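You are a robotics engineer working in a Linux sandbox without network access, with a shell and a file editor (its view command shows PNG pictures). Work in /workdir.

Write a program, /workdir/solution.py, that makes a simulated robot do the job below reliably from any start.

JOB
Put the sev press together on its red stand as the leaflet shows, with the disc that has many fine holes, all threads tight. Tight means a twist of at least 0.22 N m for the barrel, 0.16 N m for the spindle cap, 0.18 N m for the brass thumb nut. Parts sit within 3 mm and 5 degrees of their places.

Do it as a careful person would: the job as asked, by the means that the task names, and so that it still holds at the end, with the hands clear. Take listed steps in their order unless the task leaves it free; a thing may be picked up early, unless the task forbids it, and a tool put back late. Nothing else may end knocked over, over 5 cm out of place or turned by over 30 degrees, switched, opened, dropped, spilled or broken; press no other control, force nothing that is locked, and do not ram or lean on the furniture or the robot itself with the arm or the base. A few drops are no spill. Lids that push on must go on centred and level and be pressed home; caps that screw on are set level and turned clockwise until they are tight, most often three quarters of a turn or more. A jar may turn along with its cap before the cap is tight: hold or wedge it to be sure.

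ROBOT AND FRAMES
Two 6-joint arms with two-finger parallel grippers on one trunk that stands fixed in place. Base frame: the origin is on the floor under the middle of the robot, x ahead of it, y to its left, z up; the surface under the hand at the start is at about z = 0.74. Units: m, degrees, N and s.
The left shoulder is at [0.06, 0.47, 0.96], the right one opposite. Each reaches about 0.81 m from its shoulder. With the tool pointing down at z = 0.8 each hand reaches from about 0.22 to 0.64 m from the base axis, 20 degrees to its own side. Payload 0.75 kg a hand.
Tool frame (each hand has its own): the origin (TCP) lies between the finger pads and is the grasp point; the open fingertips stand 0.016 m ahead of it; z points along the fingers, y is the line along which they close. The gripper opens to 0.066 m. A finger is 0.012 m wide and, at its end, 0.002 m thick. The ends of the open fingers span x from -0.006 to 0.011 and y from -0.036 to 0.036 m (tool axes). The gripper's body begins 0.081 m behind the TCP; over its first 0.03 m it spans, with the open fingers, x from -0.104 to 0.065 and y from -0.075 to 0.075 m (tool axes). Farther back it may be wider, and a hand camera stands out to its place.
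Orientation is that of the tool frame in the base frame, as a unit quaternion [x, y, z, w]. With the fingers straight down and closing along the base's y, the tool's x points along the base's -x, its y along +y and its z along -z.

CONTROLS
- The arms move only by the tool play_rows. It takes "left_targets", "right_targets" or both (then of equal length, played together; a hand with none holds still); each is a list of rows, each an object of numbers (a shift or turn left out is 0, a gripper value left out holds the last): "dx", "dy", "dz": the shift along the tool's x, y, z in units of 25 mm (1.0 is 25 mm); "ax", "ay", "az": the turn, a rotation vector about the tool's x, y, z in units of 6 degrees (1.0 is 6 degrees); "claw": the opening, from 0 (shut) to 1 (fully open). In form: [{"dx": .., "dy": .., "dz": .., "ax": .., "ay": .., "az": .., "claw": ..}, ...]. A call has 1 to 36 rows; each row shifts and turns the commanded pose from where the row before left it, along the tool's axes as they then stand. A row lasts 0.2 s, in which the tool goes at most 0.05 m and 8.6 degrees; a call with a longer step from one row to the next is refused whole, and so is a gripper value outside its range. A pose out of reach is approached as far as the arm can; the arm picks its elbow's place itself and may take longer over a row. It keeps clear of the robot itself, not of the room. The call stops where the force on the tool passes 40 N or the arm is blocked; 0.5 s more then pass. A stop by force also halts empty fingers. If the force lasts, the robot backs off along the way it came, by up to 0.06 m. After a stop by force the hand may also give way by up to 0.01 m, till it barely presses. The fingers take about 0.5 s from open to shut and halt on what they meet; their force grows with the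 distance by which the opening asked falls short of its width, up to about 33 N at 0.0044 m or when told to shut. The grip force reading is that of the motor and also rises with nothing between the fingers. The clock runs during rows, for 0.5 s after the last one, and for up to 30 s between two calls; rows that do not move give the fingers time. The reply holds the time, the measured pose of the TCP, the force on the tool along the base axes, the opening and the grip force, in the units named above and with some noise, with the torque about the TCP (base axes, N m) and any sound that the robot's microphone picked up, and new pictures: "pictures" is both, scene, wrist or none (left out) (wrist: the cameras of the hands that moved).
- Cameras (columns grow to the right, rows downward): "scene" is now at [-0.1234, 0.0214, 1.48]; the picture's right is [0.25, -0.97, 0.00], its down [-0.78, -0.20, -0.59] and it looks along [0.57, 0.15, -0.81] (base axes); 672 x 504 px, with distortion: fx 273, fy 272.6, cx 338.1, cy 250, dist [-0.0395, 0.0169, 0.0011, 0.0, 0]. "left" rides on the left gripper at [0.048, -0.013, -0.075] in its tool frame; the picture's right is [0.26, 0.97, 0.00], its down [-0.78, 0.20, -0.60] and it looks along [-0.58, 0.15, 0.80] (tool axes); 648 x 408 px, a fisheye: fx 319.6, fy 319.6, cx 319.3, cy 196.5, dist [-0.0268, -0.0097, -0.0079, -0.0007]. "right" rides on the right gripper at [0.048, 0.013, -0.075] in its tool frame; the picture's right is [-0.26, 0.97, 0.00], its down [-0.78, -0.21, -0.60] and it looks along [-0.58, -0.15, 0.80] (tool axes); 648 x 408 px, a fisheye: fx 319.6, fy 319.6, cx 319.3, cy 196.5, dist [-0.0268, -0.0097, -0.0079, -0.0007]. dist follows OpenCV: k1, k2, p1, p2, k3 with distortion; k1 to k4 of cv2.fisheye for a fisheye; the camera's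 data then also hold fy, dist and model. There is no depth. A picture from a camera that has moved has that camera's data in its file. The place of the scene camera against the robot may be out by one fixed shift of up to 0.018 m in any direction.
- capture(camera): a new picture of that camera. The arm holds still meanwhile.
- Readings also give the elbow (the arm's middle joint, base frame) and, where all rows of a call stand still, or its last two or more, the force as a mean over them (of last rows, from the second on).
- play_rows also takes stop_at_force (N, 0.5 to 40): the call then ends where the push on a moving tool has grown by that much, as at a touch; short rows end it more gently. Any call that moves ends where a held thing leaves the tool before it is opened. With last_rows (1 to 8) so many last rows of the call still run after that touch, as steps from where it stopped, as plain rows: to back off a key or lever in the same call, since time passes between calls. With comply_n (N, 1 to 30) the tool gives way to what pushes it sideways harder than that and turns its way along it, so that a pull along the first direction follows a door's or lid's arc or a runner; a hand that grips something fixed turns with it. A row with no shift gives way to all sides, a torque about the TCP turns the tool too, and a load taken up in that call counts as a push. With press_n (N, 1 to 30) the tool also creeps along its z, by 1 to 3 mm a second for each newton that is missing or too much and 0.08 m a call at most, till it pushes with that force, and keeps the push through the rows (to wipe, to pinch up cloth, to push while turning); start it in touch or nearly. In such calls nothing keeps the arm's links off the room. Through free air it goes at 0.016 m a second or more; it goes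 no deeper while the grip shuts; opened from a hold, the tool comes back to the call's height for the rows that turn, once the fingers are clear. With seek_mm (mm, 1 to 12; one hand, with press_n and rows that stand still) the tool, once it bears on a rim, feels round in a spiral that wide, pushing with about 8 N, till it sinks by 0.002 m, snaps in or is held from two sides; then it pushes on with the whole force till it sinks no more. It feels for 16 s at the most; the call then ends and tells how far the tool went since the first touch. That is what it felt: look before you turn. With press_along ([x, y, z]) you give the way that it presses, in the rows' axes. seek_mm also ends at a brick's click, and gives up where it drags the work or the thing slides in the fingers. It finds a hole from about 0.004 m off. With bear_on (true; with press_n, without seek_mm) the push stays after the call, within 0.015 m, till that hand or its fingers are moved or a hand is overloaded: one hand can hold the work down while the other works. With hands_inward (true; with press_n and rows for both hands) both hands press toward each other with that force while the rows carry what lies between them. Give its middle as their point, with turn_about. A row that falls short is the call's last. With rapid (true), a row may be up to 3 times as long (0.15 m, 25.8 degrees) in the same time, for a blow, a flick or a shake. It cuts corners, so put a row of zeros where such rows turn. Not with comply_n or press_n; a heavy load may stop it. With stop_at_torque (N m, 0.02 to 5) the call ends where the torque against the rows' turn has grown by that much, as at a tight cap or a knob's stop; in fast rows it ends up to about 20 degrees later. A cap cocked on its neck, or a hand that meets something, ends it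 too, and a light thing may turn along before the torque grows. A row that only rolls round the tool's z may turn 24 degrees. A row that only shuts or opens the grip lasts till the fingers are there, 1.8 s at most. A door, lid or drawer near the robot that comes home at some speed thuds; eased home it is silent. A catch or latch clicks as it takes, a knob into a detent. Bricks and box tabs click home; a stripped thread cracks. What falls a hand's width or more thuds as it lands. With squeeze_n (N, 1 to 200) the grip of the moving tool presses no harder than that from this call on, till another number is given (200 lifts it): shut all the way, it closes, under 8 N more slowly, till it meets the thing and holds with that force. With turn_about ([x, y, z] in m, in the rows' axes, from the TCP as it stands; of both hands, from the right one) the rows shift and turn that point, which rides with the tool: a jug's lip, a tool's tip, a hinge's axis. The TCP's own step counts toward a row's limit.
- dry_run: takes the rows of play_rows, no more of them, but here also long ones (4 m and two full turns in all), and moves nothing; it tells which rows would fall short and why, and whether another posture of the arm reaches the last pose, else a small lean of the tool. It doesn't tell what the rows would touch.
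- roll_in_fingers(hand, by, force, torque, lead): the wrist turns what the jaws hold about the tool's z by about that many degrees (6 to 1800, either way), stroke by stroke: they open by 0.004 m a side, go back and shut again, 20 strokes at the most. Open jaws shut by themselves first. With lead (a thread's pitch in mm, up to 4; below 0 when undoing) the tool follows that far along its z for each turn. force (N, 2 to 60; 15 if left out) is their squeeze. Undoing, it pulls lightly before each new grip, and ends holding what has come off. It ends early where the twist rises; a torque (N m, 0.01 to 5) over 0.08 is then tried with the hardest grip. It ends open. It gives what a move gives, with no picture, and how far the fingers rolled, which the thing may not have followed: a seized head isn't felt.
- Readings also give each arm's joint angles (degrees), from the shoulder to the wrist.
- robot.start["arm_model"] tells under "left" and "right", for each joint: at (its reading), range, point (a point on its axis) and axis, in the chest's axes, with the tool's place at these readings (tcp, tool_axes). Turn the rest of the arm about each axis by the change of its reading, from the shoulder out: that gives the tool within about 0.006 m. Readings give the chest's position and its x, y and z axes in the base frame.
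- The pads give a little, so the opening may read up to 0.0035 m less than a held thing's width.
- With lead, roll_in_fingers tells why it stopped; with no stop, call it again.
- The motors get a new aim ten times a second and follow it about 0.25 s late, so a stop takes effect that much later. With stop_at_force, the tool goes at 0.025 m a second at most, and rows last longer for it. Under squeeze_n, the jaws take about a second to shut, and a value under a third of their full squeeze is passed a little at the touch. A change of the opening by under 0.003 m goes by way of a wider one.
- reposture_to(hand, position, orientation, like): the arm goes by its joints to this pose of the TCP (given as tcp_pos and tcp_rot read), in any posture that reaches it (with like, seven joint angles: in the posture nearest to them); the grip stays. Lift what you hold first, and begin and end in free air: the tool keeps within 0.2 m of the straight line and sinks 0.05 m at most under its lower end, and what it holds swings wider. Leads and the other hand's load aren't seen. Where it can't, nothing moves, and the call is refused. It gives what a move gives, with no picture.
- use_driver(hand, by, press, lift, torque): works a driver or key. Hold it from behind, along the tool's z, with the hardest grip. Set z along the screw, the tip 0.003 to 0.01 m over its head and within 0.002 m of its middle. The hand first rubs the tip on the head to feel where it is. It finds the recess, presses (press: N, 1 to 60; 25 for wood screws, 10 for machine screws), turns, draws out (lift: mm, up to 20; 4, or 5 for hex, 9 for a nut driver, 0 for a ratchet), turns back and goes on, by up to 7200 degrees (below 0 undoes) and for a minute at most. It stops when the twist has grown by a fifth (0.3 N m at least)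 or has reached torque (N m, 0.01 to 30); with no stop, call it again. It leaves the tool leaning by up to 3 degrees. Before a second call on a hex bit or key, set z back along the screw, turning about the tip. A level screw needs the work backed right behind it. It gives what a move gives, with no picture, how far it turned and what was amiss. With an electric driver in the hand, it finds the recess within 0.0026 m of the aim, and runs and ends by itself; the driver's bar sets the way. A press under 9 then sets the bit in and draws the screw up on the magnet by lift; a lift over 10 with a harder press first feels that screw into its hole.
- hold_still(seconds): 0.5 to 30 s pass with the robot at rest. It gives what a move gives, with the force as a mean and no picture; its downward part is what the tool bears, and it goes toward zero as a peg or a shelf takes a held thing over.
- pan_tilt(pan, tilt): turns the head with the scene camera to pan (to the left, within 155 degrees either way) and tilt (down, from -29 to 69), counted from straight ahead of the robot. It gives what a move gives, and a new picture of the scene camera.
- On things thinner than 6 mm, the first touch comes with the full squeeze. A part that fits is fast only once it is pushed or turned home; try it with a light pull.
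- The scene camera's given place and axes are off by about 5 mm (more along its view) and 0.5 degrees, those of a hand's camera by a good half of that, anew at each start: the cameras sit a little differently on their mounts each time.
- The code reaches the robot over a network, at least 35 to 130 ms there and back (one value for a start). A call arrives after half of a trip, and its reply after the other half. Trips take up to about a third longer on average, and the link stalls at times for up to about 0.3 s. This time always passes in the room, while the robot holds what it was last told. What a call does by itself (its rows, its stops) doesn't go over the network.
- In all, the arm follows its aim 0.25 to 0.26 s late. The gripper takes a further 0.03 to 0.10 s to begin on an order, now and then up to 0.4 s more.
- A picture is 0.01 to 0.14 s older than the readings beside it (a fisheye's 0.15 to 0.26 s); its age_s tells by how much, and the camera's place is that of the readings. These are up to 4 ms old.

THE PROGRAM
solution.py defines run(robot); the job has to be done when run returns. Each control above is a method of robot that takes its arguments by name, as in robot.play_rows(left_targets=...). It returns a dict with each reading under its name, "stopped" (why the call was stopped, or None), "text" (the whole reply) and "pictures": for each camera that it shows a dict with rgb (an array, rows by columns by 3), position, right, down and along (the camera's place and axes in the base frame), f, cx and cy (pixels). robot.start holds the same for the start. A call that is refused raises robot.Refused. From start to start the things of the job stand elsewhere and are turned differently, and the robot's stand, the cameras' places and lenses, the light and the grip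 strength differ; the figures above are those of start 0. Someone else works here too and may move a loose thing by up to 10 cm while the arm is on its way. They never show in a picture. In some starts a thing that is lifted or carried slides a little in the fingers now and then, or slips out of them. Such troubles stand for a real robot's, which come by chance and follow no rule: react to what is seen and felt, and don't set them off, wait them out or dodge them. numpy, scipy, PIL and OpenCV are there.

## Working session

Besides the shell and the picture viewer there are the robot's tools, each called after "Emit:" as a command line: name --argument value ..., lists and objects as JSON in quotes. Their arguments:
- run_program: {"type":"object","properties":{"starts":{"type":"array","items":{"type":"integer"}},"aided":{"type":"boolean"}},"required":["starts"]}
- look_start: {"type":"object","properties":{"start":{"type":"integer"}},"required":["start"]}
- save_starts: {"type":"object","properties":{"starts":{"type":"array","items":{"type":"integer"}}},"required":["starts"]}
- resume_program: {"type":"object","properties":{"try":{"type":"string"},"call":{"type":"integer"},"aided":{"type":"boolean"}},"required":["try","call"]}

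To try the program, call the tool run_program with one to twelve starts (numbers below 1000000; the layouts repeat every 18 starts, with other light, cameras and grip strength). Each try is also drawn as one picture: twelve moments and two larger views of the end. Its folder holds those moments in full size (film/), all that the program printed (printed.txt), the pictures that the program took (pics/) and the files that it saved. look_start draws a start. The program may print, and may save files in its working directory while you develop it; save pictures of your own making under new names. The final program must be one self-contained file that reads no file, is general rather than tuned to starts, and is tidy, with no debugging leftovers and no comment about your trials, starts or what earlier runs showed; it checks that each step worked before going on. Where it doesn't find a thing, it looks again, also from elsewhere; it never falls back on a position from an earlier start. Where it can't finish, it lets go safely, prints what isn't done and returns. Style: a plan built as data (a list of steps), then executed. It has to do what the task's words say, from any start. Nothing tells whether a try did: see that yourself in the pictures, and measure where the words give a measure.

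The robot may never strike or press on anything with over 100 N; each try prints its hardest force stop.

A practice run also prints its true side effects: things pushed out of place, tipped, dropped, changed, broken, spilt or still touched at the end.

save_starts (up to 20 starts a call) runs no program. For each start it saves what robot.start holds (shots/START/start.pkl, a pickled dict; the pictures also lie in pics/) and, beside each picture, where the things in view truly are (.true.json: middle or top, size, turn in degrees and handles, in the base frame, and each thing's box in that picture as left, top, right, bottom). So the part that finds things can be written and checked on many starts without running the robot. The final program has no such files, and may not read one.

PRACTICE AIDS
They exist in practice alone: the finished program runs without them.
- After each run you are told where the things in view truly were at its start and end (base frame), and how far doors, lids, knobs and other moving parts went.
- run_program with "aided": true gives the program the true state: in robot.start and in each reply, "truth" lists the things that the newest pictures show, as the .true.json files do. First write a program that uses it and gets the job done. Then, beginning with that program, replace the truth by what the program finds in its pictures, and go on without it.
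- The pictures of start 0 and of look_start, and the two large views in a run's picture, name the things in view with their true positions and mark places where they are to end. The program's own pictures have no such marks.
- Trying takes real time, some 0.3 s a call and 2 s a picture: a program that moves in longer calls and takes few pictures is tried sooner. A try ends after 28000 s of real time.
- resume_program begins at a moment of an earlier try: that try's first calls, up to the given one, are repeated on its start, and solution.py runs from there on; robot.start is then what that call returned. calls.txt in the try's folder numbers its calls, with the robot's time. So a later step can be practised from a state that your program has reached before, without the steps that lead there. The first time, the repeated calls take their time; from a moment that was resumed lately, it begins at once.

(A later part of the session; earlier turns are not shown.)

```bash
cd /workdir && for s in 130 131 133 134 135 136 137 138; do echo == $s; grep -E "FINAL|CENTRED|CPU" runs/029_start$s/log.txt | cut -c1-420; done
```

```text
== 130
761 1401s CENTRED 159 -4:-10 14:-8 -7:-6 5:-6 7:-3 5:-2 end -2 160
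1189 2143s FINAL pan(0.8 0.5 8.0 y-0.0 t0) ring(-0.0 0.0 66.0 y-123.0 t0) disc(-1.0 -0.0 70.0 y-42.0 t0) barrel(-0.0 0.0 72.0 y-134.0 t0) piston(-0.0 0.0 72.0 y-69.0 t0) cap(-0.0 0.0 149.0 y26.0 t0) handle(-0.0 0.0 216.0 y115.0 t0) nut(-0.0 0.0 227.0 y-133.0 t0) handle(-0.0 0.0 216.0 y115.0 t0) nut(-0.0 0.0 227.0 y-133.0 t0) pan(0.8 0.5 8.0 y-0.0 t0)
1189 2143s CPU {'travel': 13, 'calibrate': 18, 'put_down': 0, 'review': 30, 'seek': 82, 'survey': 56, 'close_views': 9, 'find_press': 92, 'way_in': 9, 'grips': 35, 'best_laying': 21, 'hover': 2, 'confirm': 6, 'advance': 1, 'check_load': 25, 'lay_down': 3, 'measure': 70, 'carry_out': 303, 'from_above': 1, 'bring_over': 130, 'stroke': 2, 'twist': 2, 'nudge_round': 0, 'wind_up': 0, 'feel_square': 0, 'centre_on_square': 
== 131
702 1343s CENTRED 40 -6:-10 -14:-8 -12:-6 -15:-4 -13:-3 -13:-1 end -1 40
907 1819s FINAL pan(0.4 0.5 8.0 y-1.0 t0) ring(0.0 0.0 66.0 y-3.0 t0) disc(0.0 1.0 70.0 y-36.0 t0) barrel(0.0 0.0 72.0 y-34.0 t0) piston(0.0 1.0 72.0 y14.0 t0) cap(0.0 0.0 149.0 y4.0 t0) handle(1.0 1.0 216.0 y-176.0 t0) nut(0.0 0.0 227.0 y128.0 t0) handle(1.0 1.0 216.0 y-176.0 t0) nut(0.0 0.0 227.0 y128.0 t0) pan(0.4 0.5 8.0 y-1.0 t0)
907 1819s CPU {'travel': 11, 'calibrate': 19, 'put_down': 0, 'review': 35, 'seek': 84, 'survey': 56, 'close_views': 8, 'find_press': 70, 'way_in': 10, 'grips': 29, 'hover': 1, 'confirm': 7, 'advance': 1, 'check_load': 23, 'measure': 69, 'carry_out': 274, 'from_above': 2, 'bring_over': 124, 'best_laying': 18, 'lay_down': 2, 'stroke': 5, 'twist': 2, 'nudge_round': 0, 'wind_up': 0, 'feel_square': 0, 'centre_on_square': 
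== 133
629 1281s CENTRED 109 -11:-10 -13:-9 -10:-6 -8:-5 -8:-3 -5:-1 end 0 109
891 1876s FINAL pan(-1.2 -1.5 8.0 y-0.0 t0) ring(-0.0 0.0 66.0 y117.0 t0) disc(0.1 1.0 70.0 y-28.0 t0) barrel(-0.0 0.0 72.0 y87.0 t0) piston(0.1 1.0 72.0 y-9.0 t0) cap(-0.0 0.0 149.0 y-166.0 t0) handle(-0.9 1.1 216.0 y-167.0 t0) nut(-0.0 0.0 227.0 y145.0 t0) handle(-0.9 1.1 216.0 y-167.0 t0) nut(-0.0 0.0 227.0 y145.0 t0) pan(-1.2 -1.5 8.0 y-0.0 t0)
891 1876s CPU {'travel': 11, 'calibrate': 18, 'put_down': 0, 'review': 24, 'seek': 74, 'survey': 52, 'close_views': 8, 'find_press': 81, 'grips': 32, 'best_laying': 25, 'hover': 1, 'confirm': 5, 'advance': 1, 'check_load': 20, 'lay_down': 2, 'way_in': 20, 'measure': 81, 'carry_out': 282, 'from_above': 2, 'bring_over': 113, 'stroke': 5, 'twist': 2, 'nudge_round': 0, 'wind_up': 0, 'feel_square': 0, 'centre_on_square': 
== 134
710 1380s CENTRED -44 3:-10 -9:-9 -2:-7 -4:-5 -2:-3 -6:-1 end -1 -44
959 1923s FINAL pan(0.3 -1.2 8.0 y-0.0 t0) ring(0.0 -0.0 66.0 y-62.0 t0) disc(-0.9 -0.4 70.0 y-15.0 t0) barrel(0.0 -0.0 72.0 y-113.0 t0) piston(0.0 -0.0 72.0 y-161.0 t0) cap(0.0 -0.0 149.0 y-157.0 t0) handle(-0.9 -0.4 216.0 y-67.0 t0) nut(0.0 -0.0 227.0 y28.0 t0) handle(-0.9 -0.4 216.0 y-67.0 t0) nut(0.0 -0.0 227.0 y28.0 t0) pan(0.3 -1.2 8.0 y-0.0 t0)
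959 1923s CPU {'travel': 13, 'calibrate': 20, 'put_down': 0, 'review': 33, 'seek': 69, 'survey': 51, 'close_views': 10, 'find_press': 72, 'way_in': 20, 'grips': 26, 'hover': 2, 'confirm': 5, 'advance': 1, 'check_load': 20, 'measure': 78, 'carry_out': 273, 'from_above': 2, 'bring_over': 125, 'stroke': 5, 'best_laying': 20, 'lay_down': 2, 'twist': 2, 'nudge_round': 0, 'wind_up': 0, 'feel_square': 0, 'centre_on_square':
== 135
698 1370s CENTRED -13 -16:-10 -9:-9 -11:-7 -2:-5 -12:-4 -8:-1 end -1 -12
958 1941s FINAL pan(0.9 -1.5 8.0 y-0.0 t0) ring(0.0 0.0 66.0 y117.0 t0) disc(0.0 0.0 70.0 y70.0 t0) barrel(0.0 0.0 72.0 y-53.0 t0) piston(0.0 0.0 72.0 y111.0 t0) cap(0.0 0.0 149.0 y-68.0 t0) handle(0.0 0.0 216.0 y-70.0 t0) nut(0.0 0.0 227.0 y141.0 t0) handle(0.0 0.0 216.0 y-70.0 t0) nut(0.0 0.0 227.0 y141.0 t0) pan(0.9 -1.5 8.0 y-0.0 t0)
958 1941s CPU {'travel': 12, 'calibrate': 19, 'put_down': 0, 'review': 18, 'seek': 100, 'survey': 49, 'close_views': 9, 'find_press': 57, 'way_in': 19, 'grips': 31, 'hover': 1, 'confirm': 7, 'advance': 1, 'check_load': 24, 'measure': 64, 'carry_out': 289, 'from_above': 2, 'best_laying': 28, 'lay_down': 3, 'bring_over': 130, 'stroke': 5, 'twist': 2, 'nudge_round': 0, 'wind_up': 0, 'feel_square': 0, 'centre_on_square':
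== 136
687 1357s CENTRED 118 -8:-10 -12:-8 -7:-6 -12:-4 -13:-2 -7:0 end 0 118
935 1928s FINAL pan(0.3 -2.6 8.0 y0.0 t0) ring(0.0 0.0 66.0 y-3.0 t0) disc(0.0 0.0 70.0 y140.0 t0) barrel(0.0 0.0 72.0 y5.0 t0) piston(-0.9 -1.1 72.0 y6.0 t0) cap(0.0 0.0 149.0 y118.0 t0) handle(0.0 0.0 216.0 y-153.0 t0) nut(0.0 0.0 227.0 y-48.0 t0) handle(0.0 0.0 216.0 y-153.0 t0) nut(0.0 0.0 227.0 y-48.0 t0) pan(0.3 -2.6 8.0 y0.0 t0)
935 1928s CPU {'travel': 14, 'calibrate': 18, 'put_down': 0, 'review': 31, 'seek': 86, 'survey': 53, 'close_views': 9, 'find_press': 77, 'way_in': 7, 'grips': 29, 'hover': 2, 'confirm': 9, 'advance': 1, 'check_load': 24, 'measure': 79, 'carry_out': 291, 'from_above': 2, 'bring_over': 148, 'stroke': 5, 'best_laying': 26, 'lay_down': 5, 'twist': 2, 'nudge_round': 0, 'wind_up': 0, 'feel_square': 0, 'centre_on_square': 0
== 137
756 1450s CENTRED 41 2:-10 -4:-8 2:-6 -1:-5 0:-3 -2:-2 end -2 42
1108 2122s FINAL pan(0.5 0.2 8.0 y0.0 t0) ring(1.0 0.2 66.0 y-123.0 t0) disc(0.8 1.2 70.0 y-52.0 t0) barrel(1.0 0.2 72.0 y38.0 t0) piston(0.0 0.0 72.0 y137.0 t0) cap(1.0 0.2 149.0 y79.0 t0) handle(0.0 0.0 216.0 y80.0 t0) nut(1.0 0.2 227.0 y78.0 t0) handle(0.0 0.0 216.0 y80.0 t0) nut(1.0 0.2 227.0 y78.0 t0) pan(0.5 0.2 8.0 y0.0 t0)
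1108 2122s CPU {'travel': 12, 'calibrate': 19, 'put_down': 0, 'review': 19, 'seek': 78, 'survey': 51, 'close_views': 9, 'find_press': 78, 'way_in': 8, 'grips': 37, 'hover': 2, 'confirm': 8, 'advance': 1, 'check_load': 24, 'measure': 67, 'carry_out': 291, 'from_above': 1, 'bring_over': 142, 'stroke': 2, 'best_laying': 31, 'lay_down': 3, 'twist': 2, 'nudge_round': 0, 'wind_up': 0, 'feel_square': 0, 'centre_on_square': 
== 138
705 1401s CENTRED -107 2:-10 -7:-9 -12:-7 -6:-5 -12:-3 -18:-2 end -2 -107
1210 2304s FINAL pan(-0.4 0.4 8.0 y-1.0 t0) ring(0.0 0.0 66.0 y57.0 t0) disc(0.0 0.0 70.0 y63.0 t0) barrel(0.0 0.0 72.0 y-151.0 t0) piston(0.0 0.0 72.0 y113.0 t0) cap(0.0 0.0 149.0 y100.0 t0) handle(0.0 0.0 216.0 y-81.0 t0) nut(0.0 0.0 227.0 y-127.0 t0) handle(0.0 0.0 216.0 y-81.0 t0) nut(0.0 0.0 227.0 y-127.0 t0) pan(-0.4 0.4 8.0 y-1.0 t0)
1210 2304s CPU {'travel': 13, 'calibrate': 18, 'put_down': 0, 'review': 30, 'seek': 87, 'survey': 52, 'close_views': 10, 'find_press': 97, 'way_in': 9, 'grips': 40, 'hover': 2, 'confirm': 8, 'advance': 1, 'check_load': 25, 'measure': 80, 'carry_out': 336, 'from_above': 1, 'bring_over': 163, 'stroke': 4, 'best_laying': 30, 'lay_down': 3, 'twist': 2, 'nudge_round': 0, 'wind_up': 0, 'feel_square': 0, 'centre_on_square':
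```

```bash
cd /workdir && cat src/8_plan.py && cat src/7_mounting.py
```

```text
# ---------------------------------------------------------------- the plan

@dataclass(frozen=True)
class Step:
    """One picture of the leaflet, or a last touch."""
    part: str
    mount: Callable
    seat: float         # mm from the stand's foot to the part's foot
    entry: float = 0    # mm over its seat at which the part begins to go in
    turns: float = 0    # of its thread
    twist: float = 0    # N m that make it tight
    loose: float = 0    # degrees short of the thread's end at which it is left for now, if it is
    views: int = 2      # pictures in which it is checked afterwards
    slant: float = 35   # degrees from the vertical at which they are taken
    shows: float = LIKELY  # the share of its outline that they must show
    first: Callable = None  # what had best be done before it
    play: float = PLAY  # mm off its seat from which a first mounting is done over


PLAN = [
    Step("pan", Fitter.slide_in, seat=8, views=4, play=1.8),
    Step("ring", Fitter.lay_in, seat=66, entry=6),
    Step("disc", Fitter.drop_flat, seat=70, entry=14, slant=20),
    Step("barrel", Fitter.screw_on, seat=72, entry=10, turns=3, twist=0.22, first=Fitter.make_room),
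    Step("piston", Fitter.drop_in, seat=72, entry=88, slant=8, shows=0.62),
    Step("cap", Fitter.screw_on, seat=149, entry=11, turns=3, twist=0.16),
    Step("handle", Fitter.key_on, seat=215.8, entry=17),
    Step("nut", Fitter.screw_on, seat=227, entry=9, turns=6, twist=0.18, loose=60),
    Step("handle", Fitter.square_up, seat=215.8),
    Step("nut", Fitter.screw_on, seat=227, entry=9, turns=6, twist=0.18),
    Step("pan", Fitter.put_right, seat=8, views=3),
]


def run(robot):
    fitter = Fitter(robot)
    try:
        fitter.get_ready()
        for step in PLAN:
            fitter.carry_out(step)
        print("The sev press is put together.")
    except (Trouble, robot.Refused) as trouble:
        missing = dict.fromkeys(step.part for step in PLAN if step.part not in fitter.mounted)
        print(f"Giving up: {trouble}. Not mounted: {', '.join(missing)}.")
    for arm in fitter.arms:
        with suppress(Trouble, robot.Refused):
            fitter.let_go(arm)
            fitter.park(arm)

# ---------------------------------------------------------------- mounting

THREAD = 6 * MM  # how far each of the three threads runs
PLAY = 2.8       # mm by which a part may be seen off its seat
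FELT = 0.08      # N m from which the hand feels that something resists its turning
KEY_PLAY = 11    # degrees that the handle turns to either side on its square


class Fitter(Handler):
    """Mounts the parts on the stand."""

    def seat(self, step, yaw=0.0):
        return self.places["stand"] @ shift(z=step.seat * MM) @ turn(Z, yaw)

    def offset(self, step):
        """The pose of the step's part relative to its seat."""
        return inv(self.seat(step)) @ self.places.get(step.part, np.eye(4))

    # ---- the pan

    def way_in(self, step, hold):
        """The effort of the easiest way for the pan to slide in, and the poses along it, relative to its seat."""
        arm, offers = self.worker, [(np.inf, [])]
        blind = hold[0, 3] > 0  # the camera then has the stand behind it
        for side, yaw, height in product((0, -35, 35), (0, -30, 30, -60, 60, -85, 85), (12, 20)):
            way = [shift(side * MM * out ** 2, -y * MM, height * MM) @ turn(Z, yaw * out)
                   for y, out in ((106, 1), (85, 0.9), (60, 0.65), (30, 0.3), (5, 0))]
            poses = [self.seat(step) @ pose for pose in [shift(z=0.07) @ way[0], *way]]
            free = self.clearance(np.vstack([moved(pose, part_points("pan")) for pose in poses]), ["pan", "stand"])
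            if free > 6 * MM and all(stretch(arm, pose @ inv(hold)) < 0.9 for pose in poses):
                cost = abs(side) / 100 + abs(yaw) / 100 + height / 40 + 0.012 / free + 1.5 * blind
                if cost < min(offer[0] for offer in offers):
                    efforts = [self.effort(arm, pose @ inv(hold), 0.02, "pan") for pose in [*poses, self.seat(step)]]
                    offers.append((cost + max(efforts), way))
        return min(offers, key=lambda offer: offer[0])

    def slide_in(self, step):
        if norm(self.offset(step)[:3, 3]) < 0.02:
            self.take_again(step)
        else:
            self.carry_in(step)
        arm = self.worker
        for height in (5, 1.2):
            arm.settle(self.seat(step) @ shift(z=height * MM) @ inv(arm.hold), 0.6 * MM)
        self.feel_load(arm)
        self.release(arm)
        self.withdraw(arm, 0.06)

    def take_again(self, step):
        """Takes a part that lies almost in its place."""
        if self.measure(step).share < LIKELY:
            self.locate(step.part)
            raise Trouble(f"the {step.part} was not where it was left")
        self.take_easiest([grip for arm in self.arms for grip in self.grips(arm, step.part, self.places[step.part])])

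    def take_easiest(self, grips):
        grip = min(grips, key=lambda one: one.effort, default=None)
        if not grip or grip.effort == np.inf:
            raise Trouble("no hand gets at the part")
        self.worker = grip.arm
        self.hover(grip)
        self.take(grip)

    def put_right(self, step):
        if not self.inspect(step):
            self.slide_in(step)

    def carry_in(self, step):
        for name in ("barrel", "piston", "cap"):
            if name in self.places and self.before_stand(self.places[name][:3, 3]) < 0.09:
                self.locate(name)
                self.move_nearer(name)
        arm = self.fetch("pan", lambda hold: self.way_in(step, hold)[0])
        hold, way = arm.hold, self.way_in(step, arm.hold)[1]
        if not way:
            raise Trouble("the pan has no way in")

        def tool(pose):
            return self.seat(step) @ pose @ inv(arm.hold)

        self.approach(step, lambda: tool(shift(z=0.065) @ way[0]))
        passed = []
        try:
            for pose in way:
                if norm(between(hold, arm.hold)[:3]) > 6 * MM:
                    raise Trouble("the pan has slid in the fingers")
                passed.append(arm.pose())
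                if arm.slide(tool(pose), 0.008, rest=2):
                    raise Trouble("the pan is stuck on its way in")
                if self.align(step, widely=pose is way[0]) > 8 * MM:
                    raise Trouble("the stand has been moved")
        except Trouble:
            for pose in reversed(passed):
                arm.slide(pose)
            raise

    # ---- parts that come from above

    def align(self, step, widely=True):
        """One look at the load and the press together; returns how far the press was off."""
        return self.find_press([self.check_load(self.worker)], (step.seat + step.entry) * MM, widely=widely)

    def approach(self, step, tool):
        """Carries the part to the pose that the function gives, and follows the press if it has been moved."""
        for _ in range(3):
            self.travel(self.worker, tool())
            if self.align(step) < 8 * MM:
                return
        raise Trouble("the press doesn't stay in its place")

    def from_above(self, step, hold, yaws):
        """The effort and the turn with which a part in this hold is best brought to its seat."""
        offers = []
        for yaw in yaws:
            tool = shift(z=(step.entry + 5) * MM) @ self.seat(step, yaw) @ inv(hold)
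            if stretch(self.worker, shift(z=0.025) @ tool) < 0.9:
                offers.append((self.effort(self.worker, tool, PARTS[step.part].width * MM, step.part), yaw))
        return min(offers, default=(np.inf, 0))

    def bring_over(self, step, choose):
        """Fetches the part and holds it just over its entry, turned as the function chooses; returns that turn."""
        arm = self.fetch(step.part, lambda hold: choose(hold)[0])
        effort, yaw = choose(arm.hold)[:2]
        if effort == np.inf:
            raise Trouble(f"the {step.part} sits badly in the fingers")

        def tool(height):
            return shift(z=(step.entry + height) * MM) @ self.seat(step, yaw) @ inv(arm.hold)

        self.approach(step, lambda: tool(25))
        arm.slide(tool(9), rest=2)
        if self.align(step) > 4 * MM:
            arm.slide(tool(9), rest=2)
            self.align(step)
        arm.settle(tool(4), 0.5 * MM)
        return yaw

    def touch_down(self, step, yaw, home, deepest=-6, twists=(0,)):
        """Lowers the part, and tries round about where it catches, till it is within home (mm) of its seat."""
        arm = self.worker
        around = [radius * turn(Z, bearing)[:2, 0]
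                  for radius, apart in ((0, 360), (1.1, 72), (2.2, 45)) for bearing in range(0, 360, apart)]
        for offset, twist in sorted(product(around, twists), key=lambda guess: norm([*guess[0], guess[1] / 14]))[:24]:
            tool = shift(*offset * MM) @ self.seat(step, yaw + twist) @ inv(arm.hold)
            height = between(tool, arm.pose())[2] / MM + 2.5 * (arm.push() > TOUCH)
            arm.settle(shift(z=height * MM) @ tool, 0.5 * MM, 5)
            if self.advance(arm, tool, Z, [*np.arange(height - 1.8, deepest, -1.8), deepest]) < home:
                self.feel_load(arm)
                return
        arm.slide(shift(z=0.04) @ arm.pose())
        raise Trouble(f"the {step.part} doesn't go in")

    def lay_in(self, step):
        yaw = self.bring_over(step, lambda hold: self.from_above(step, hold, range(0, 360, 60)))
        self.touch_down(step, yaw, 3)
        self.release(self.worker)
        self.withdraw(self.worker, 0.04)

    def key_on(self, step):
        views = self.close_views(self.seat(step)[:3, 3], 25, 0.12, self.left)
        register(views, SHAPES["cap"][2:], self.places["cap"], slack(3, 1, 0.01, 0.01))
        self.places["cap"] = best_turn(views, SHAPES["cap"], SQUARE, self.places["cap"], range(0, 90, 2))
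        square = wrapped(heading((inv(self.places["stand"]) @ self.places["cap"])[:3, 0]), 90)
        yaw = self.bring_over(step, lambda hold: self.from_above(step, hold, square + np.arange(0, 360, 90)))
        self.touch_down(step, yaw, 3.5, twists=(0, -14, 14, -32, 32))
        self.feel_square()
        self.centre_on_square()

    def off_square(self, pose):
        """By how many degrees a handle at this pose is turned from the middle of its play."""
        return wrapped(heading(pose[:3, 0]) - heading(self.places["cap"][:3, 0]), 90)

    def feel_square(self):
        """Turns the held handle till it bears on the spindle's square, and so learns exactly how that is turned."""
        arm, resisted = self.worker, 0
        for _ in range(2 * KEY_PLAY):
            before = arm.pose()
            if self.nudge_round(1.5) > 2 * FELT and self.nudge_round(0.2) > 2 * FELT:
                resisted += 1
                if between(arm.pose(), before)[5] < 1.55 * DEG or resisted == 3:
                    self.places["cap"] = spun(self.places["cap"], self.off_square(arm.pose() @ arm.hold) + KEY_PLAY)
                    return

    def centre_on_square(self):
        """Turns the held handle to the middle of its play, with too little force to undo a thread, and lets go."""
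        arm = self.worker
        for _ in range(2 * KEY_PLAY):
            off = self.off_square(arm.pose() @ arm.hold)
            if abs(off) < 1 or np.sign(off) * (self.nudge_round(np.clip(0.7 * off, -2, 2)) + WRIST_FRICTION) > 3 * FELT:
                break
        self.release(arm)
        self.withdraw(arm, 0.05)

    def square_up(self, step):
        """Takes the handle by one end and sets it straight, if it has crept round under the loose nut."""
        name, arm, grips = step.part, self.worker, []
        if not self.inspect(step):
            raise Trouble(f"the {name} is not on its square")
        off = self.off_square(self.places[name])
        if abs(off) > 2.5:
            for kind, hold in holds(name, self.places[name], ends=(-1, 1)):
                tools = [spun(self.places[name], yaw) @ inv(hold) @ shift(z=-back)
                         for yaw, back in product((0, -off), (0, 0.025))]
                effort = sum(self.effort(arm, tool, 35 * MM, name) for tool in tools)
                grips += [Grip(arm, name, hold, kind, 19 * MM, 35 * MM, effort)] if effort < np.inf else []
        if grips:
            self.take_easiest(grips)
            self.turned[name] = 0
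            self.centre_on_square()

    def drop_in(self, step):
        """Lets go of a part in a hole that is too narrow for the fingers to follow it to the bottom."""
        arm = self.worker
        yaw = self.bring_over(step, lambda hold: self.from_above(step, hold, range(0, 360, 20)))
        tool = self.seat(step, yaw) @ inv(arm.hold)
        hand = moved(tool, hand_points(round(arm.width / MM) + 5))
        heights = np.arange(step.entry + 9, 0, -0.5)
        lowest = min(takewhile(lambda up: self.clearance(hand + up * MM * Z) > 1.5 * MM, heights), default=heights[0])
        inside = max(lowest, step.entry - 10)
        self.touch_down(step, yaw, inside + 4, inside)
        self.advance(arm, shift(z=between(arm.pose(), tool)[2]) @ arm.pose(), Z, np.arange(lowest, inside, 4)[::-1])
        self.feel_load(arm)
        self.release(arm, 5 * MM)
        arm.slide(shift(z=0.04) @ arm.pose(), 0.008)
        arm.grip(OPEN)

    def drop_flat(self, step):
        """Drops the disc in; if it is wedged aslant in the ring, presses its high edge down with the fingertips."""
        arm, offset = self.worker, self.offset(step)
        if norm(offset[:3, 3]) > 0.01 or lean(offset) < 10:
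            self.drop_in(step)
            return
        edge = moved(self.places[step.part], 0.023 * Y)
        tools = [shift(*edge) @ turn(Z, yaw) @ turn(Y, tilt) @ DOWN @ inv(TIP)
                 for yaw, tilt in product(range(0, 360, 30), TILTS)]
        tool = min(tools, key=lambda one: self.effort(arm, shift(z=0.01) @ one, MM, step.part))
        self.travel(arm, shift(z=0.04) @ tool)
        arm.grip(0)
        arm.settle(shift(z=0.01) @ tool, 0.6 * MM)
        self.advance(arm, tool, Z, range(6, -int(0.4 * lean(offset)), -2))
        arm.slide(shift(z=0.04) @ arm.pose())
        arm.grip(OPEN)

    # ---- threads

    def stroke(self, step, hold):
        """The effort, first turn and length of the longest clockwise stroke for a part in this hold."""
        arm, runs, last = self.worker, [[]], None
        for yaw in range(720, 0, -15):
            tool = shift(z=step.entry * MM) @ self.seat(step, yaw) @ inv(hold)
            joints = arm.chain.posture(tool) if stretch(arm, shift(z=0.025) @ tool) < 0.85 else None
            if joints is not None and self.room(arm, joints, OPEN, [step.part, "stand", *self.mounted]) < 15 * MM:
                joints = None
            if joints is None or last is None or np.abs(joints - last).max() > 40 * DEG:
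                runs.append([])
            runs[-1].append(yaw)
            last = joints
        run = max(runs, key=len)
        length = min(run[0] - run[-1], 300 / (1 + lean(hold @ DOWN) / 18))
        return (450 / length if length > 50 else np.inf), (run[0] + run[-1] + length) / 2, length

    def screw_on(self, step):
        """Starts the part on its thread, then takes it anew in the best grip for turning, and tightens it."""
        name = step.part
        if name not in self.turned:
            self.touch_down(step, self.bring_over(step, lambda hold: self.stroke(step, hold)), step.entry / 2 + 3.3)
            self.turned[name] = 0
            self.run_down(step, self.stroke(step, self.worker.hold)[2])
            self.release(self.worker)
            self.withdraw(self.worker, tallness(name))
        arm = self.worker
        hold = min(dict(holds(name, np.eye(4))).values(), key=lambda one: self.stroke(step, one)[0])
        tool = self.on_thread(step, self.stroke(step, hold)[1]) @ inv(hold)
        self.travel(arm, arm.chain.within_reach(tool @ shift(z=-tallness(name))))
        arm.slide(tool @ shift(z=-0.025))
        arm.settle(tool @ shift(z=-0.025), MM)
        arm.slide(tool, 0.005, rest=2)
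        self.tighten(step, hold)
        self.withdraw(arm, tallness(name))

    def on_thread(self, step, yaw):
        """Where the part is by the turns that it has had."""
        return shift(z=THREAD * max(0, 1 - self.turned[step.part] / (step.turns * 360))) @ self.seat(step, yaw)

    def regrip(self, step, yaw, hold):
        """Centres the open hand on the part that sits on its thread, and shuts it."""
        arm, name = self.worker, step.part
        self.find_press([arm.look()], (step.seat + PARTS[name].pinch[2]) * MM,
                        [(SHAPES[name], self.on_thread(step, yaw))], widely=False)
        self.places[name] = self.on_thread(step, yaw)
        arm.settle(self.places[name] @ inv(hold), 0.6 * MM, 12)
        self.shut_on(arm, name, PARTS[name].width * MM, hold)

    def tighten(self, step, hold):
        """Turns the part, grip by grip, till it has borne more than its twist in two grips, and by enough in all.

        What is enough shrinks from grip to grip, since weak fingers slip at little more than that twist.
        """
        arm, name = self.worker, step.part
        _, first, length = self.stroke(step, hold)
        begun, torque, surplus = self.turned[name], 0, []
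        last = step.turns * 360 - step.loose if step.loose else np.inf
        while self.turned[name] < (step.turns + 3) * 360 and len(surplus) < 18:
            used = self.turned[name] - begun
            if used > length - 30:
                arm.trace([shift(z=3 * MM * (part > 0)) @ self.on_thread(step, first - part) @ inv(hold)
                           for part in np.linspace(used, 0, int(used / 8) + 2)], rest=2)
                begun, used = self.turned[name], 0
            self.regrip(step, first - used, hold)
            torque = self.run_down(step, min(length - used, last - self.turned[name]), torque > FELT)
            self.release(arm)
            surplus += [max(0, torque - step.twist)] if torque > FELT else []
            tight = np.count_nonzero(surplus) > 1 and sum(surplus) > 0.22 - 0.012 * len(surplus)
            if tight or self.turned[name] > last - 30:
                return
        raise Trouble(f"the {name} doesn't get tight")

    def held_yaw(self, step):
        return heading((inv(self.seat(step)) @ self.worker.pose() @ self.worker.hold)[:3, 0])

    def run_down(self, step, length, resists=False):
        """One clockwise stroke, by small steps near the thread's end; returns the torque that the part bore."""
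        arm, name, torque = self.worker, step.part, 0
        end = self.turned[name] + length
        while torque < FELT and not self.squeezed_out():
            free, yaw = step.turns * 360 - 60 - self.turned[name], self.held_yaw(step)
            if end - self.turned[name] < (8 if free > 10 else 30):
                break
            if (resists or self.twist(step, min(np.clip(free, 10, 60), end - self.turned[name]))
                    or arm.torque() > (step.twist if free > 10 else FELT)):
                torque, resists = self.wind_up(step.twist + 0.14), False
            self.turned[name] += wrapped(yaw - self.held_yaw(step))
        return torque

    def squeezed_out(self):
        """True if the part has rolled to the edge of the pads."""
        return self.worker.reading("width") < self.worker.width - 1.5 * MM

    def twist(self, step, by):
        """Turns the held part clockwise about the axis of the press; tells whether a torque stopped the hand."""
        arm, yaw = self.worker, self.held_yaw(step)
        height = between(self.seat(step), arm.pose() @ arm.hold)[2] + np.clip((arm.push() - 7) / 6, -0.7, 0.7) * MM
        height = np.clip(height, *between(self.seat(step), self.on_thread(step, 0))[2] + np.array([-2, 0.5]) * MM)
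        stopped = arm.trace([shift(z=height) @ self.seat(step, yaw - part) @ inv(arm.hold)
                             for part in np.linspace(0, by, int(by / 5) + 2)[1:]], stop_at_torque=0.25)
        self.feel_load(arm)
        return stopped

    def nudge_round(self, degrees):
        """Moves the aim a little clockwise about the held part's axis; returns the torque."""
        arm = self.worker
        arm.play(rows_between(np.eye(4), arm.hold @ turn(Z, -degrees) @ inv(arm.hold)) + [{"dx": 0.0}] * 2)
        self.feel_load(arm)
        return arm.torque()

    def wind_up(self, enough):
        """Turns the held part on till the torque is enough or has stopped growing; returns what it has twice borne."""
        torques = [self.nudge_round(1), self.nudge_round(0.3)]
        while sorted(torques)[-2] < enough and len(torques) - np.argmax(torques) < 5 and not self.squeezed_out():
            torques.append(self.nudge_round(np.clip((enough - torques[-1]) / 0.04, 0.3, 1.8)))
        return sorted(torques)[-2]

    # ---- checking

    def measure(self, step):
        """Looks at the press from several sides and finds the part against it."""
        name, shape = step.part, SHAPES[step.part]
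        yaw = heading(self.offset(step)[:3, 0])
        target = moved(self.seat(step), PARTS[name].pinch[2] * MM * Z)
        views = self.close_views(target, step.slant, 0.19, self.left, step.views)
        self.find_press(views, target[2] - TABLE, [(shape, self.seat(step, yaw))])
        seat = self.seat(step, yaw)
        press = self.press(seat)
        register(views, press, seat, slack(1, 1, 0.3, 0.3), [(shape, seat)])
        if name == "piston":  # down in the barrel, only its stem shows plainly
            press, shape = press + shape[:1], shape[1:]
        others, yaws = [(press, seat)], range(-24, 25, 4) if name == "handle" else [0]
        seated = search(views, shape, [spun(seat, yaw) for yaw in yaws], 0, MM, LEVEL, others=others)
        loose = sighting(views, shape, fit(views, shape, seat, LOOSE, WIDE, others), others)
        found = loose if loose.share > seated.share + 0.15 else seated
        if name == "disc":  # brass in brass, it shows better by its holes than by its edge
            plane = plane_of_holes(views, seat)
            found = Sighting(plane, MANY / LIKELY, holes(views, plane))
        self.places[name] = found.pose if found.share > LIKELY else seat
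        return found

    def inspect(self, step, play=PLAY):
        """True if the part is seen to sit within the play (mm) of its place."""
        found = self.measure(step)
        seat = self.seat(step, 0 if step.part == "pan" else heading(self.offset(step)[:3, 0]))
        up = shift(z=PARTS[step.part].pinch[2] * MM)
        error = between(seat @ up, found.pose @ up)
        sits = found.share > step.shows and norm(error[:3] * (1, 1, 0.6)) < play * MM and norm(error[3:]) < 4 * DEG
        if sits and step.part != "pan":
            self.places[step.part] = seat
        return sits

    def fell_into_place(self, step):
        """After a trouble near the press: looks whether the part is there, and tells whether it needs nothing more."""
        if norm(self.offset(step)[:2, 3]) > 0.06 or step.part == "pan":
            return False
        if step.turns and self.measure(step).share < LIKELY:
            self.turned.pop(step.part, None)
        return not step.turns and self.inspect(step)

    def carry_out(self, step):
        """Does the step and checks it, beginning anew after any trouble."""
        self.mounted = [name for name in self.mounted if name != step.part]
        for attempt in range(12):
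            try:
                for arm in self.arms if attempt else []:
                    self.let_go(arm)
                if attempt or not self.mounted:
                    self.locate_press()
                if step.first and attempt < 3:
                    step.first(self)
                if not (attempt and self.fell_into_place(step)):
                    step.mount(self, step)
                    if not self.inspect(step, min(PLAY, step.play + 0.4 * attempt)):
                        raise Trouble(f"the {step.part} doesn't sit right")
                self.mounted.append(step.part)
                return
            except (Trouble, self.robot.Refused) as trouble:
                print(f"Trouble: {trouble}; trying again.")
        raise Trouble(f"the {step.part} could not be mounted")

    def get_ready(self):
        for _ in range(3):
            with suppress(Trouble):
                self.find_furnishings()
                if self.calibrate():
                    self.survey()
                    return
        raise Trouble("the stand can't be made out")
```

```bash
cd /workdir && for s in 130 131 133 134 135 136 137 138; do echo == $s; grep -E "(MEASURE|INSPECT|measure|inspect).*pan" runs/029_start$s/log.txt | cut -c1-220; done; cat build.py; ls dev
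```

```text
== 130
142 338s MEASURE pan 0.54/234 (0.7 1.1 9.0 y0.7 l0.0) true (1.8 0.5 8.0 y-0.0 t0)
1180 2099s MEASURE pan 0.71/79 (0.5 1.0 7.5 y0.8 l0.0) true (0.8 0.5 8.0 y-0.0 t0)
1186 2124s MEASURE pan 0.74/67 (-0.2 1.7 7.2 y2.0 l0.0) true (0.8 0.5 8.0 y-0.0 t0)
== 131
113 296s MEASURE pan 0.50/241 (-0.3 -1.3 9.3 y-0.3 l0.0) true (0.0 -1.5 8.0 y0.0 t0)
898 1771s MEASURE pan 0.60/169 (-0.1 0.4 8.3 y-0.2 l0.0) true (0.4 0.5 8.0 y-1.0 t0)
904 1797s MEASURE pan 0.56/143 (-1.7 0.3 8.6 y0.8 l0.0) true (0.4 0.5 8.0 y-1.0 t0)
== 133
140 354s MEASURE pan 0.52/256 (-0.7 -1.0 9.0 y-0.2 l0.0) true (-0.2 -1.6 8.0 y-0.0 t0)
882 1829s MEASURE pan 0.62/159 (-0.2 -0.8 7.8 y0.1 l0.0) true (-1.2 -1.5 8.0 y-0.0 t0)
888 1857s MEASURE pan 0.60/145 (-2.0 -1.5 8.4 y1.2 l0.0) true (-1.2 -1.5 8.0 y-0.0 t0)
== 134
118 309s MEASURE pan 0.58/252 (-1.4 1.7 8.3 y-0.6 l0.0) true (-0.8 1.6 8.0 y-1.0 t0)
132 340s MEASURE pan 0.54/269 (-0.8 1.8 8.1 y-0.9 l0.0) true (-0.8 1.6 8.0 y-1.0 t0)
161 385s MEASURE pan 0.59/254 (0.1 -0.4 8.7 y-0.4 l0.0) true (1.2 -0.8 8.0 y-1.0 t0)
950 1871s MEASURE pan 0.60/178 (0.2 -0.1 8.2 y-0.2 l0.0) true (0.3 -1.2 8.0 y-0.0 t0)
956 1901s MEASURE pan 0.61/154 (0.2 -0.3 8.5 y-0.1 l0.0) true (0.3 -1.2 8.0 y-0.0 t0)
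== 135
130 353s MEASURE pan 0.51/305 (0.4 -1.1 9.1 y0.8 l0.1) true (-0.1 -1.5 8.0 y-0.0 t0)
949 1900s MEASURE pan 0.62/119 (0.2 -1.3 7.5 y0.8 l0.0) true (0.9 -1.5 8.0 y-0.0 t0)
955 1923s MEASURE pan 0.58/142 (1.2 -1.4 8.1 y0.4 l0.0) true (0.9 -1.5 8.0 y-0.0 t0)
== 136
113 289s MEASURE pan 0.62/259 (-0.9 -1.2 8.1 y0.8 l0.0) true (-0.2 -1.6 8.0 y1.0 t0)
926 1879s MEASURE pan 0.74/84 (-0.9 -1.5 6.8 y0.6 l0.0) true (0.3 -2.6 8.0 y0.0 t0)
932 1906s MEASURE pan 0.68/76 (-0.4 -1.5 7.5 y0.5 l0.0) true (0.3 -2.6 8.0 y0.0 t0)
== 137
118 292s MEASURE pan 0.54/274 (0.5 -0.2 8.9 y-0.1 l0.0) true (1.2 -0.7 8.0 y0.0 t0)
1099 2078s MEASURE pan 0.65/138 (-0.2 -0.3 9.1 y0.2 l0.0) true (0.5 0.2 8.0 y0.0 t0)
1105 2103s MEASURE pan 0.62/166 (0.9 0.0 8.2 y-0.1 l0.0) true (0.5 0.2 8.0 y0.0 t0)
== 138
115 293s MEASURE pan 0.59/236 (-0.6 0.5 9.0 y-0.4 l0.0) true (0.2 0.5 8.0 y-0.0 t0)
1201 2258s MEASURE pan 0.65/154 (-0.6 0.7 8.4 y-0.1 l0.0) true (-0.4 0.4 8.0 y-1.0 t0)
1207 2283s MEASURE pan 0.65/138 (-0.2 0.7 8.2 y-0.4 l0.0) true (-0.4 0.4 8.0 y-1.0 t0)
"""build.py [hook files...]  -> solution.py ; without hooks it is the final program"""
import glob,sys
t=''.join(open(f).read() for f in sorted(glob.glob('src/[0-9]_*.py')))
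if sys.argv[1:]:
    for f in ['common','hook']+[a for a in sys.argv[1:] if a!='hook']: t+='\n'+open(f'dev/{f}.py').read()
open('solution.py','w').write(t.rstrip()+'\n'); compile(t,'s','exec')
L.py
a1.py
a2.py
a3.py
a4.py
a5.py
a6.py
a7.py
a8.py
a9.py
b1.py
b2.py
ba.pkl
ba.py
base0.py
common.py
dims.py
dims2.py
dims3.py
e1.py
e2.py
e3.py
e4.py
e5.py
ed.py
f1.py
f2.py
fake.py
from.py
full.py
g1.py
h1.py
hook.py
hreg.py
inhand.py
kin.py
leaf.py
lg.sh
lib0.py
m2.py
m3.py
mkfrom.sh
mock.py
mont.py
moves.py
pics.py
reg.py
regsum.py
show.py
standT.pkl
standT2.pkl
tw.py
un.py
v0.py
wedge.py
wound.py
x.py
```

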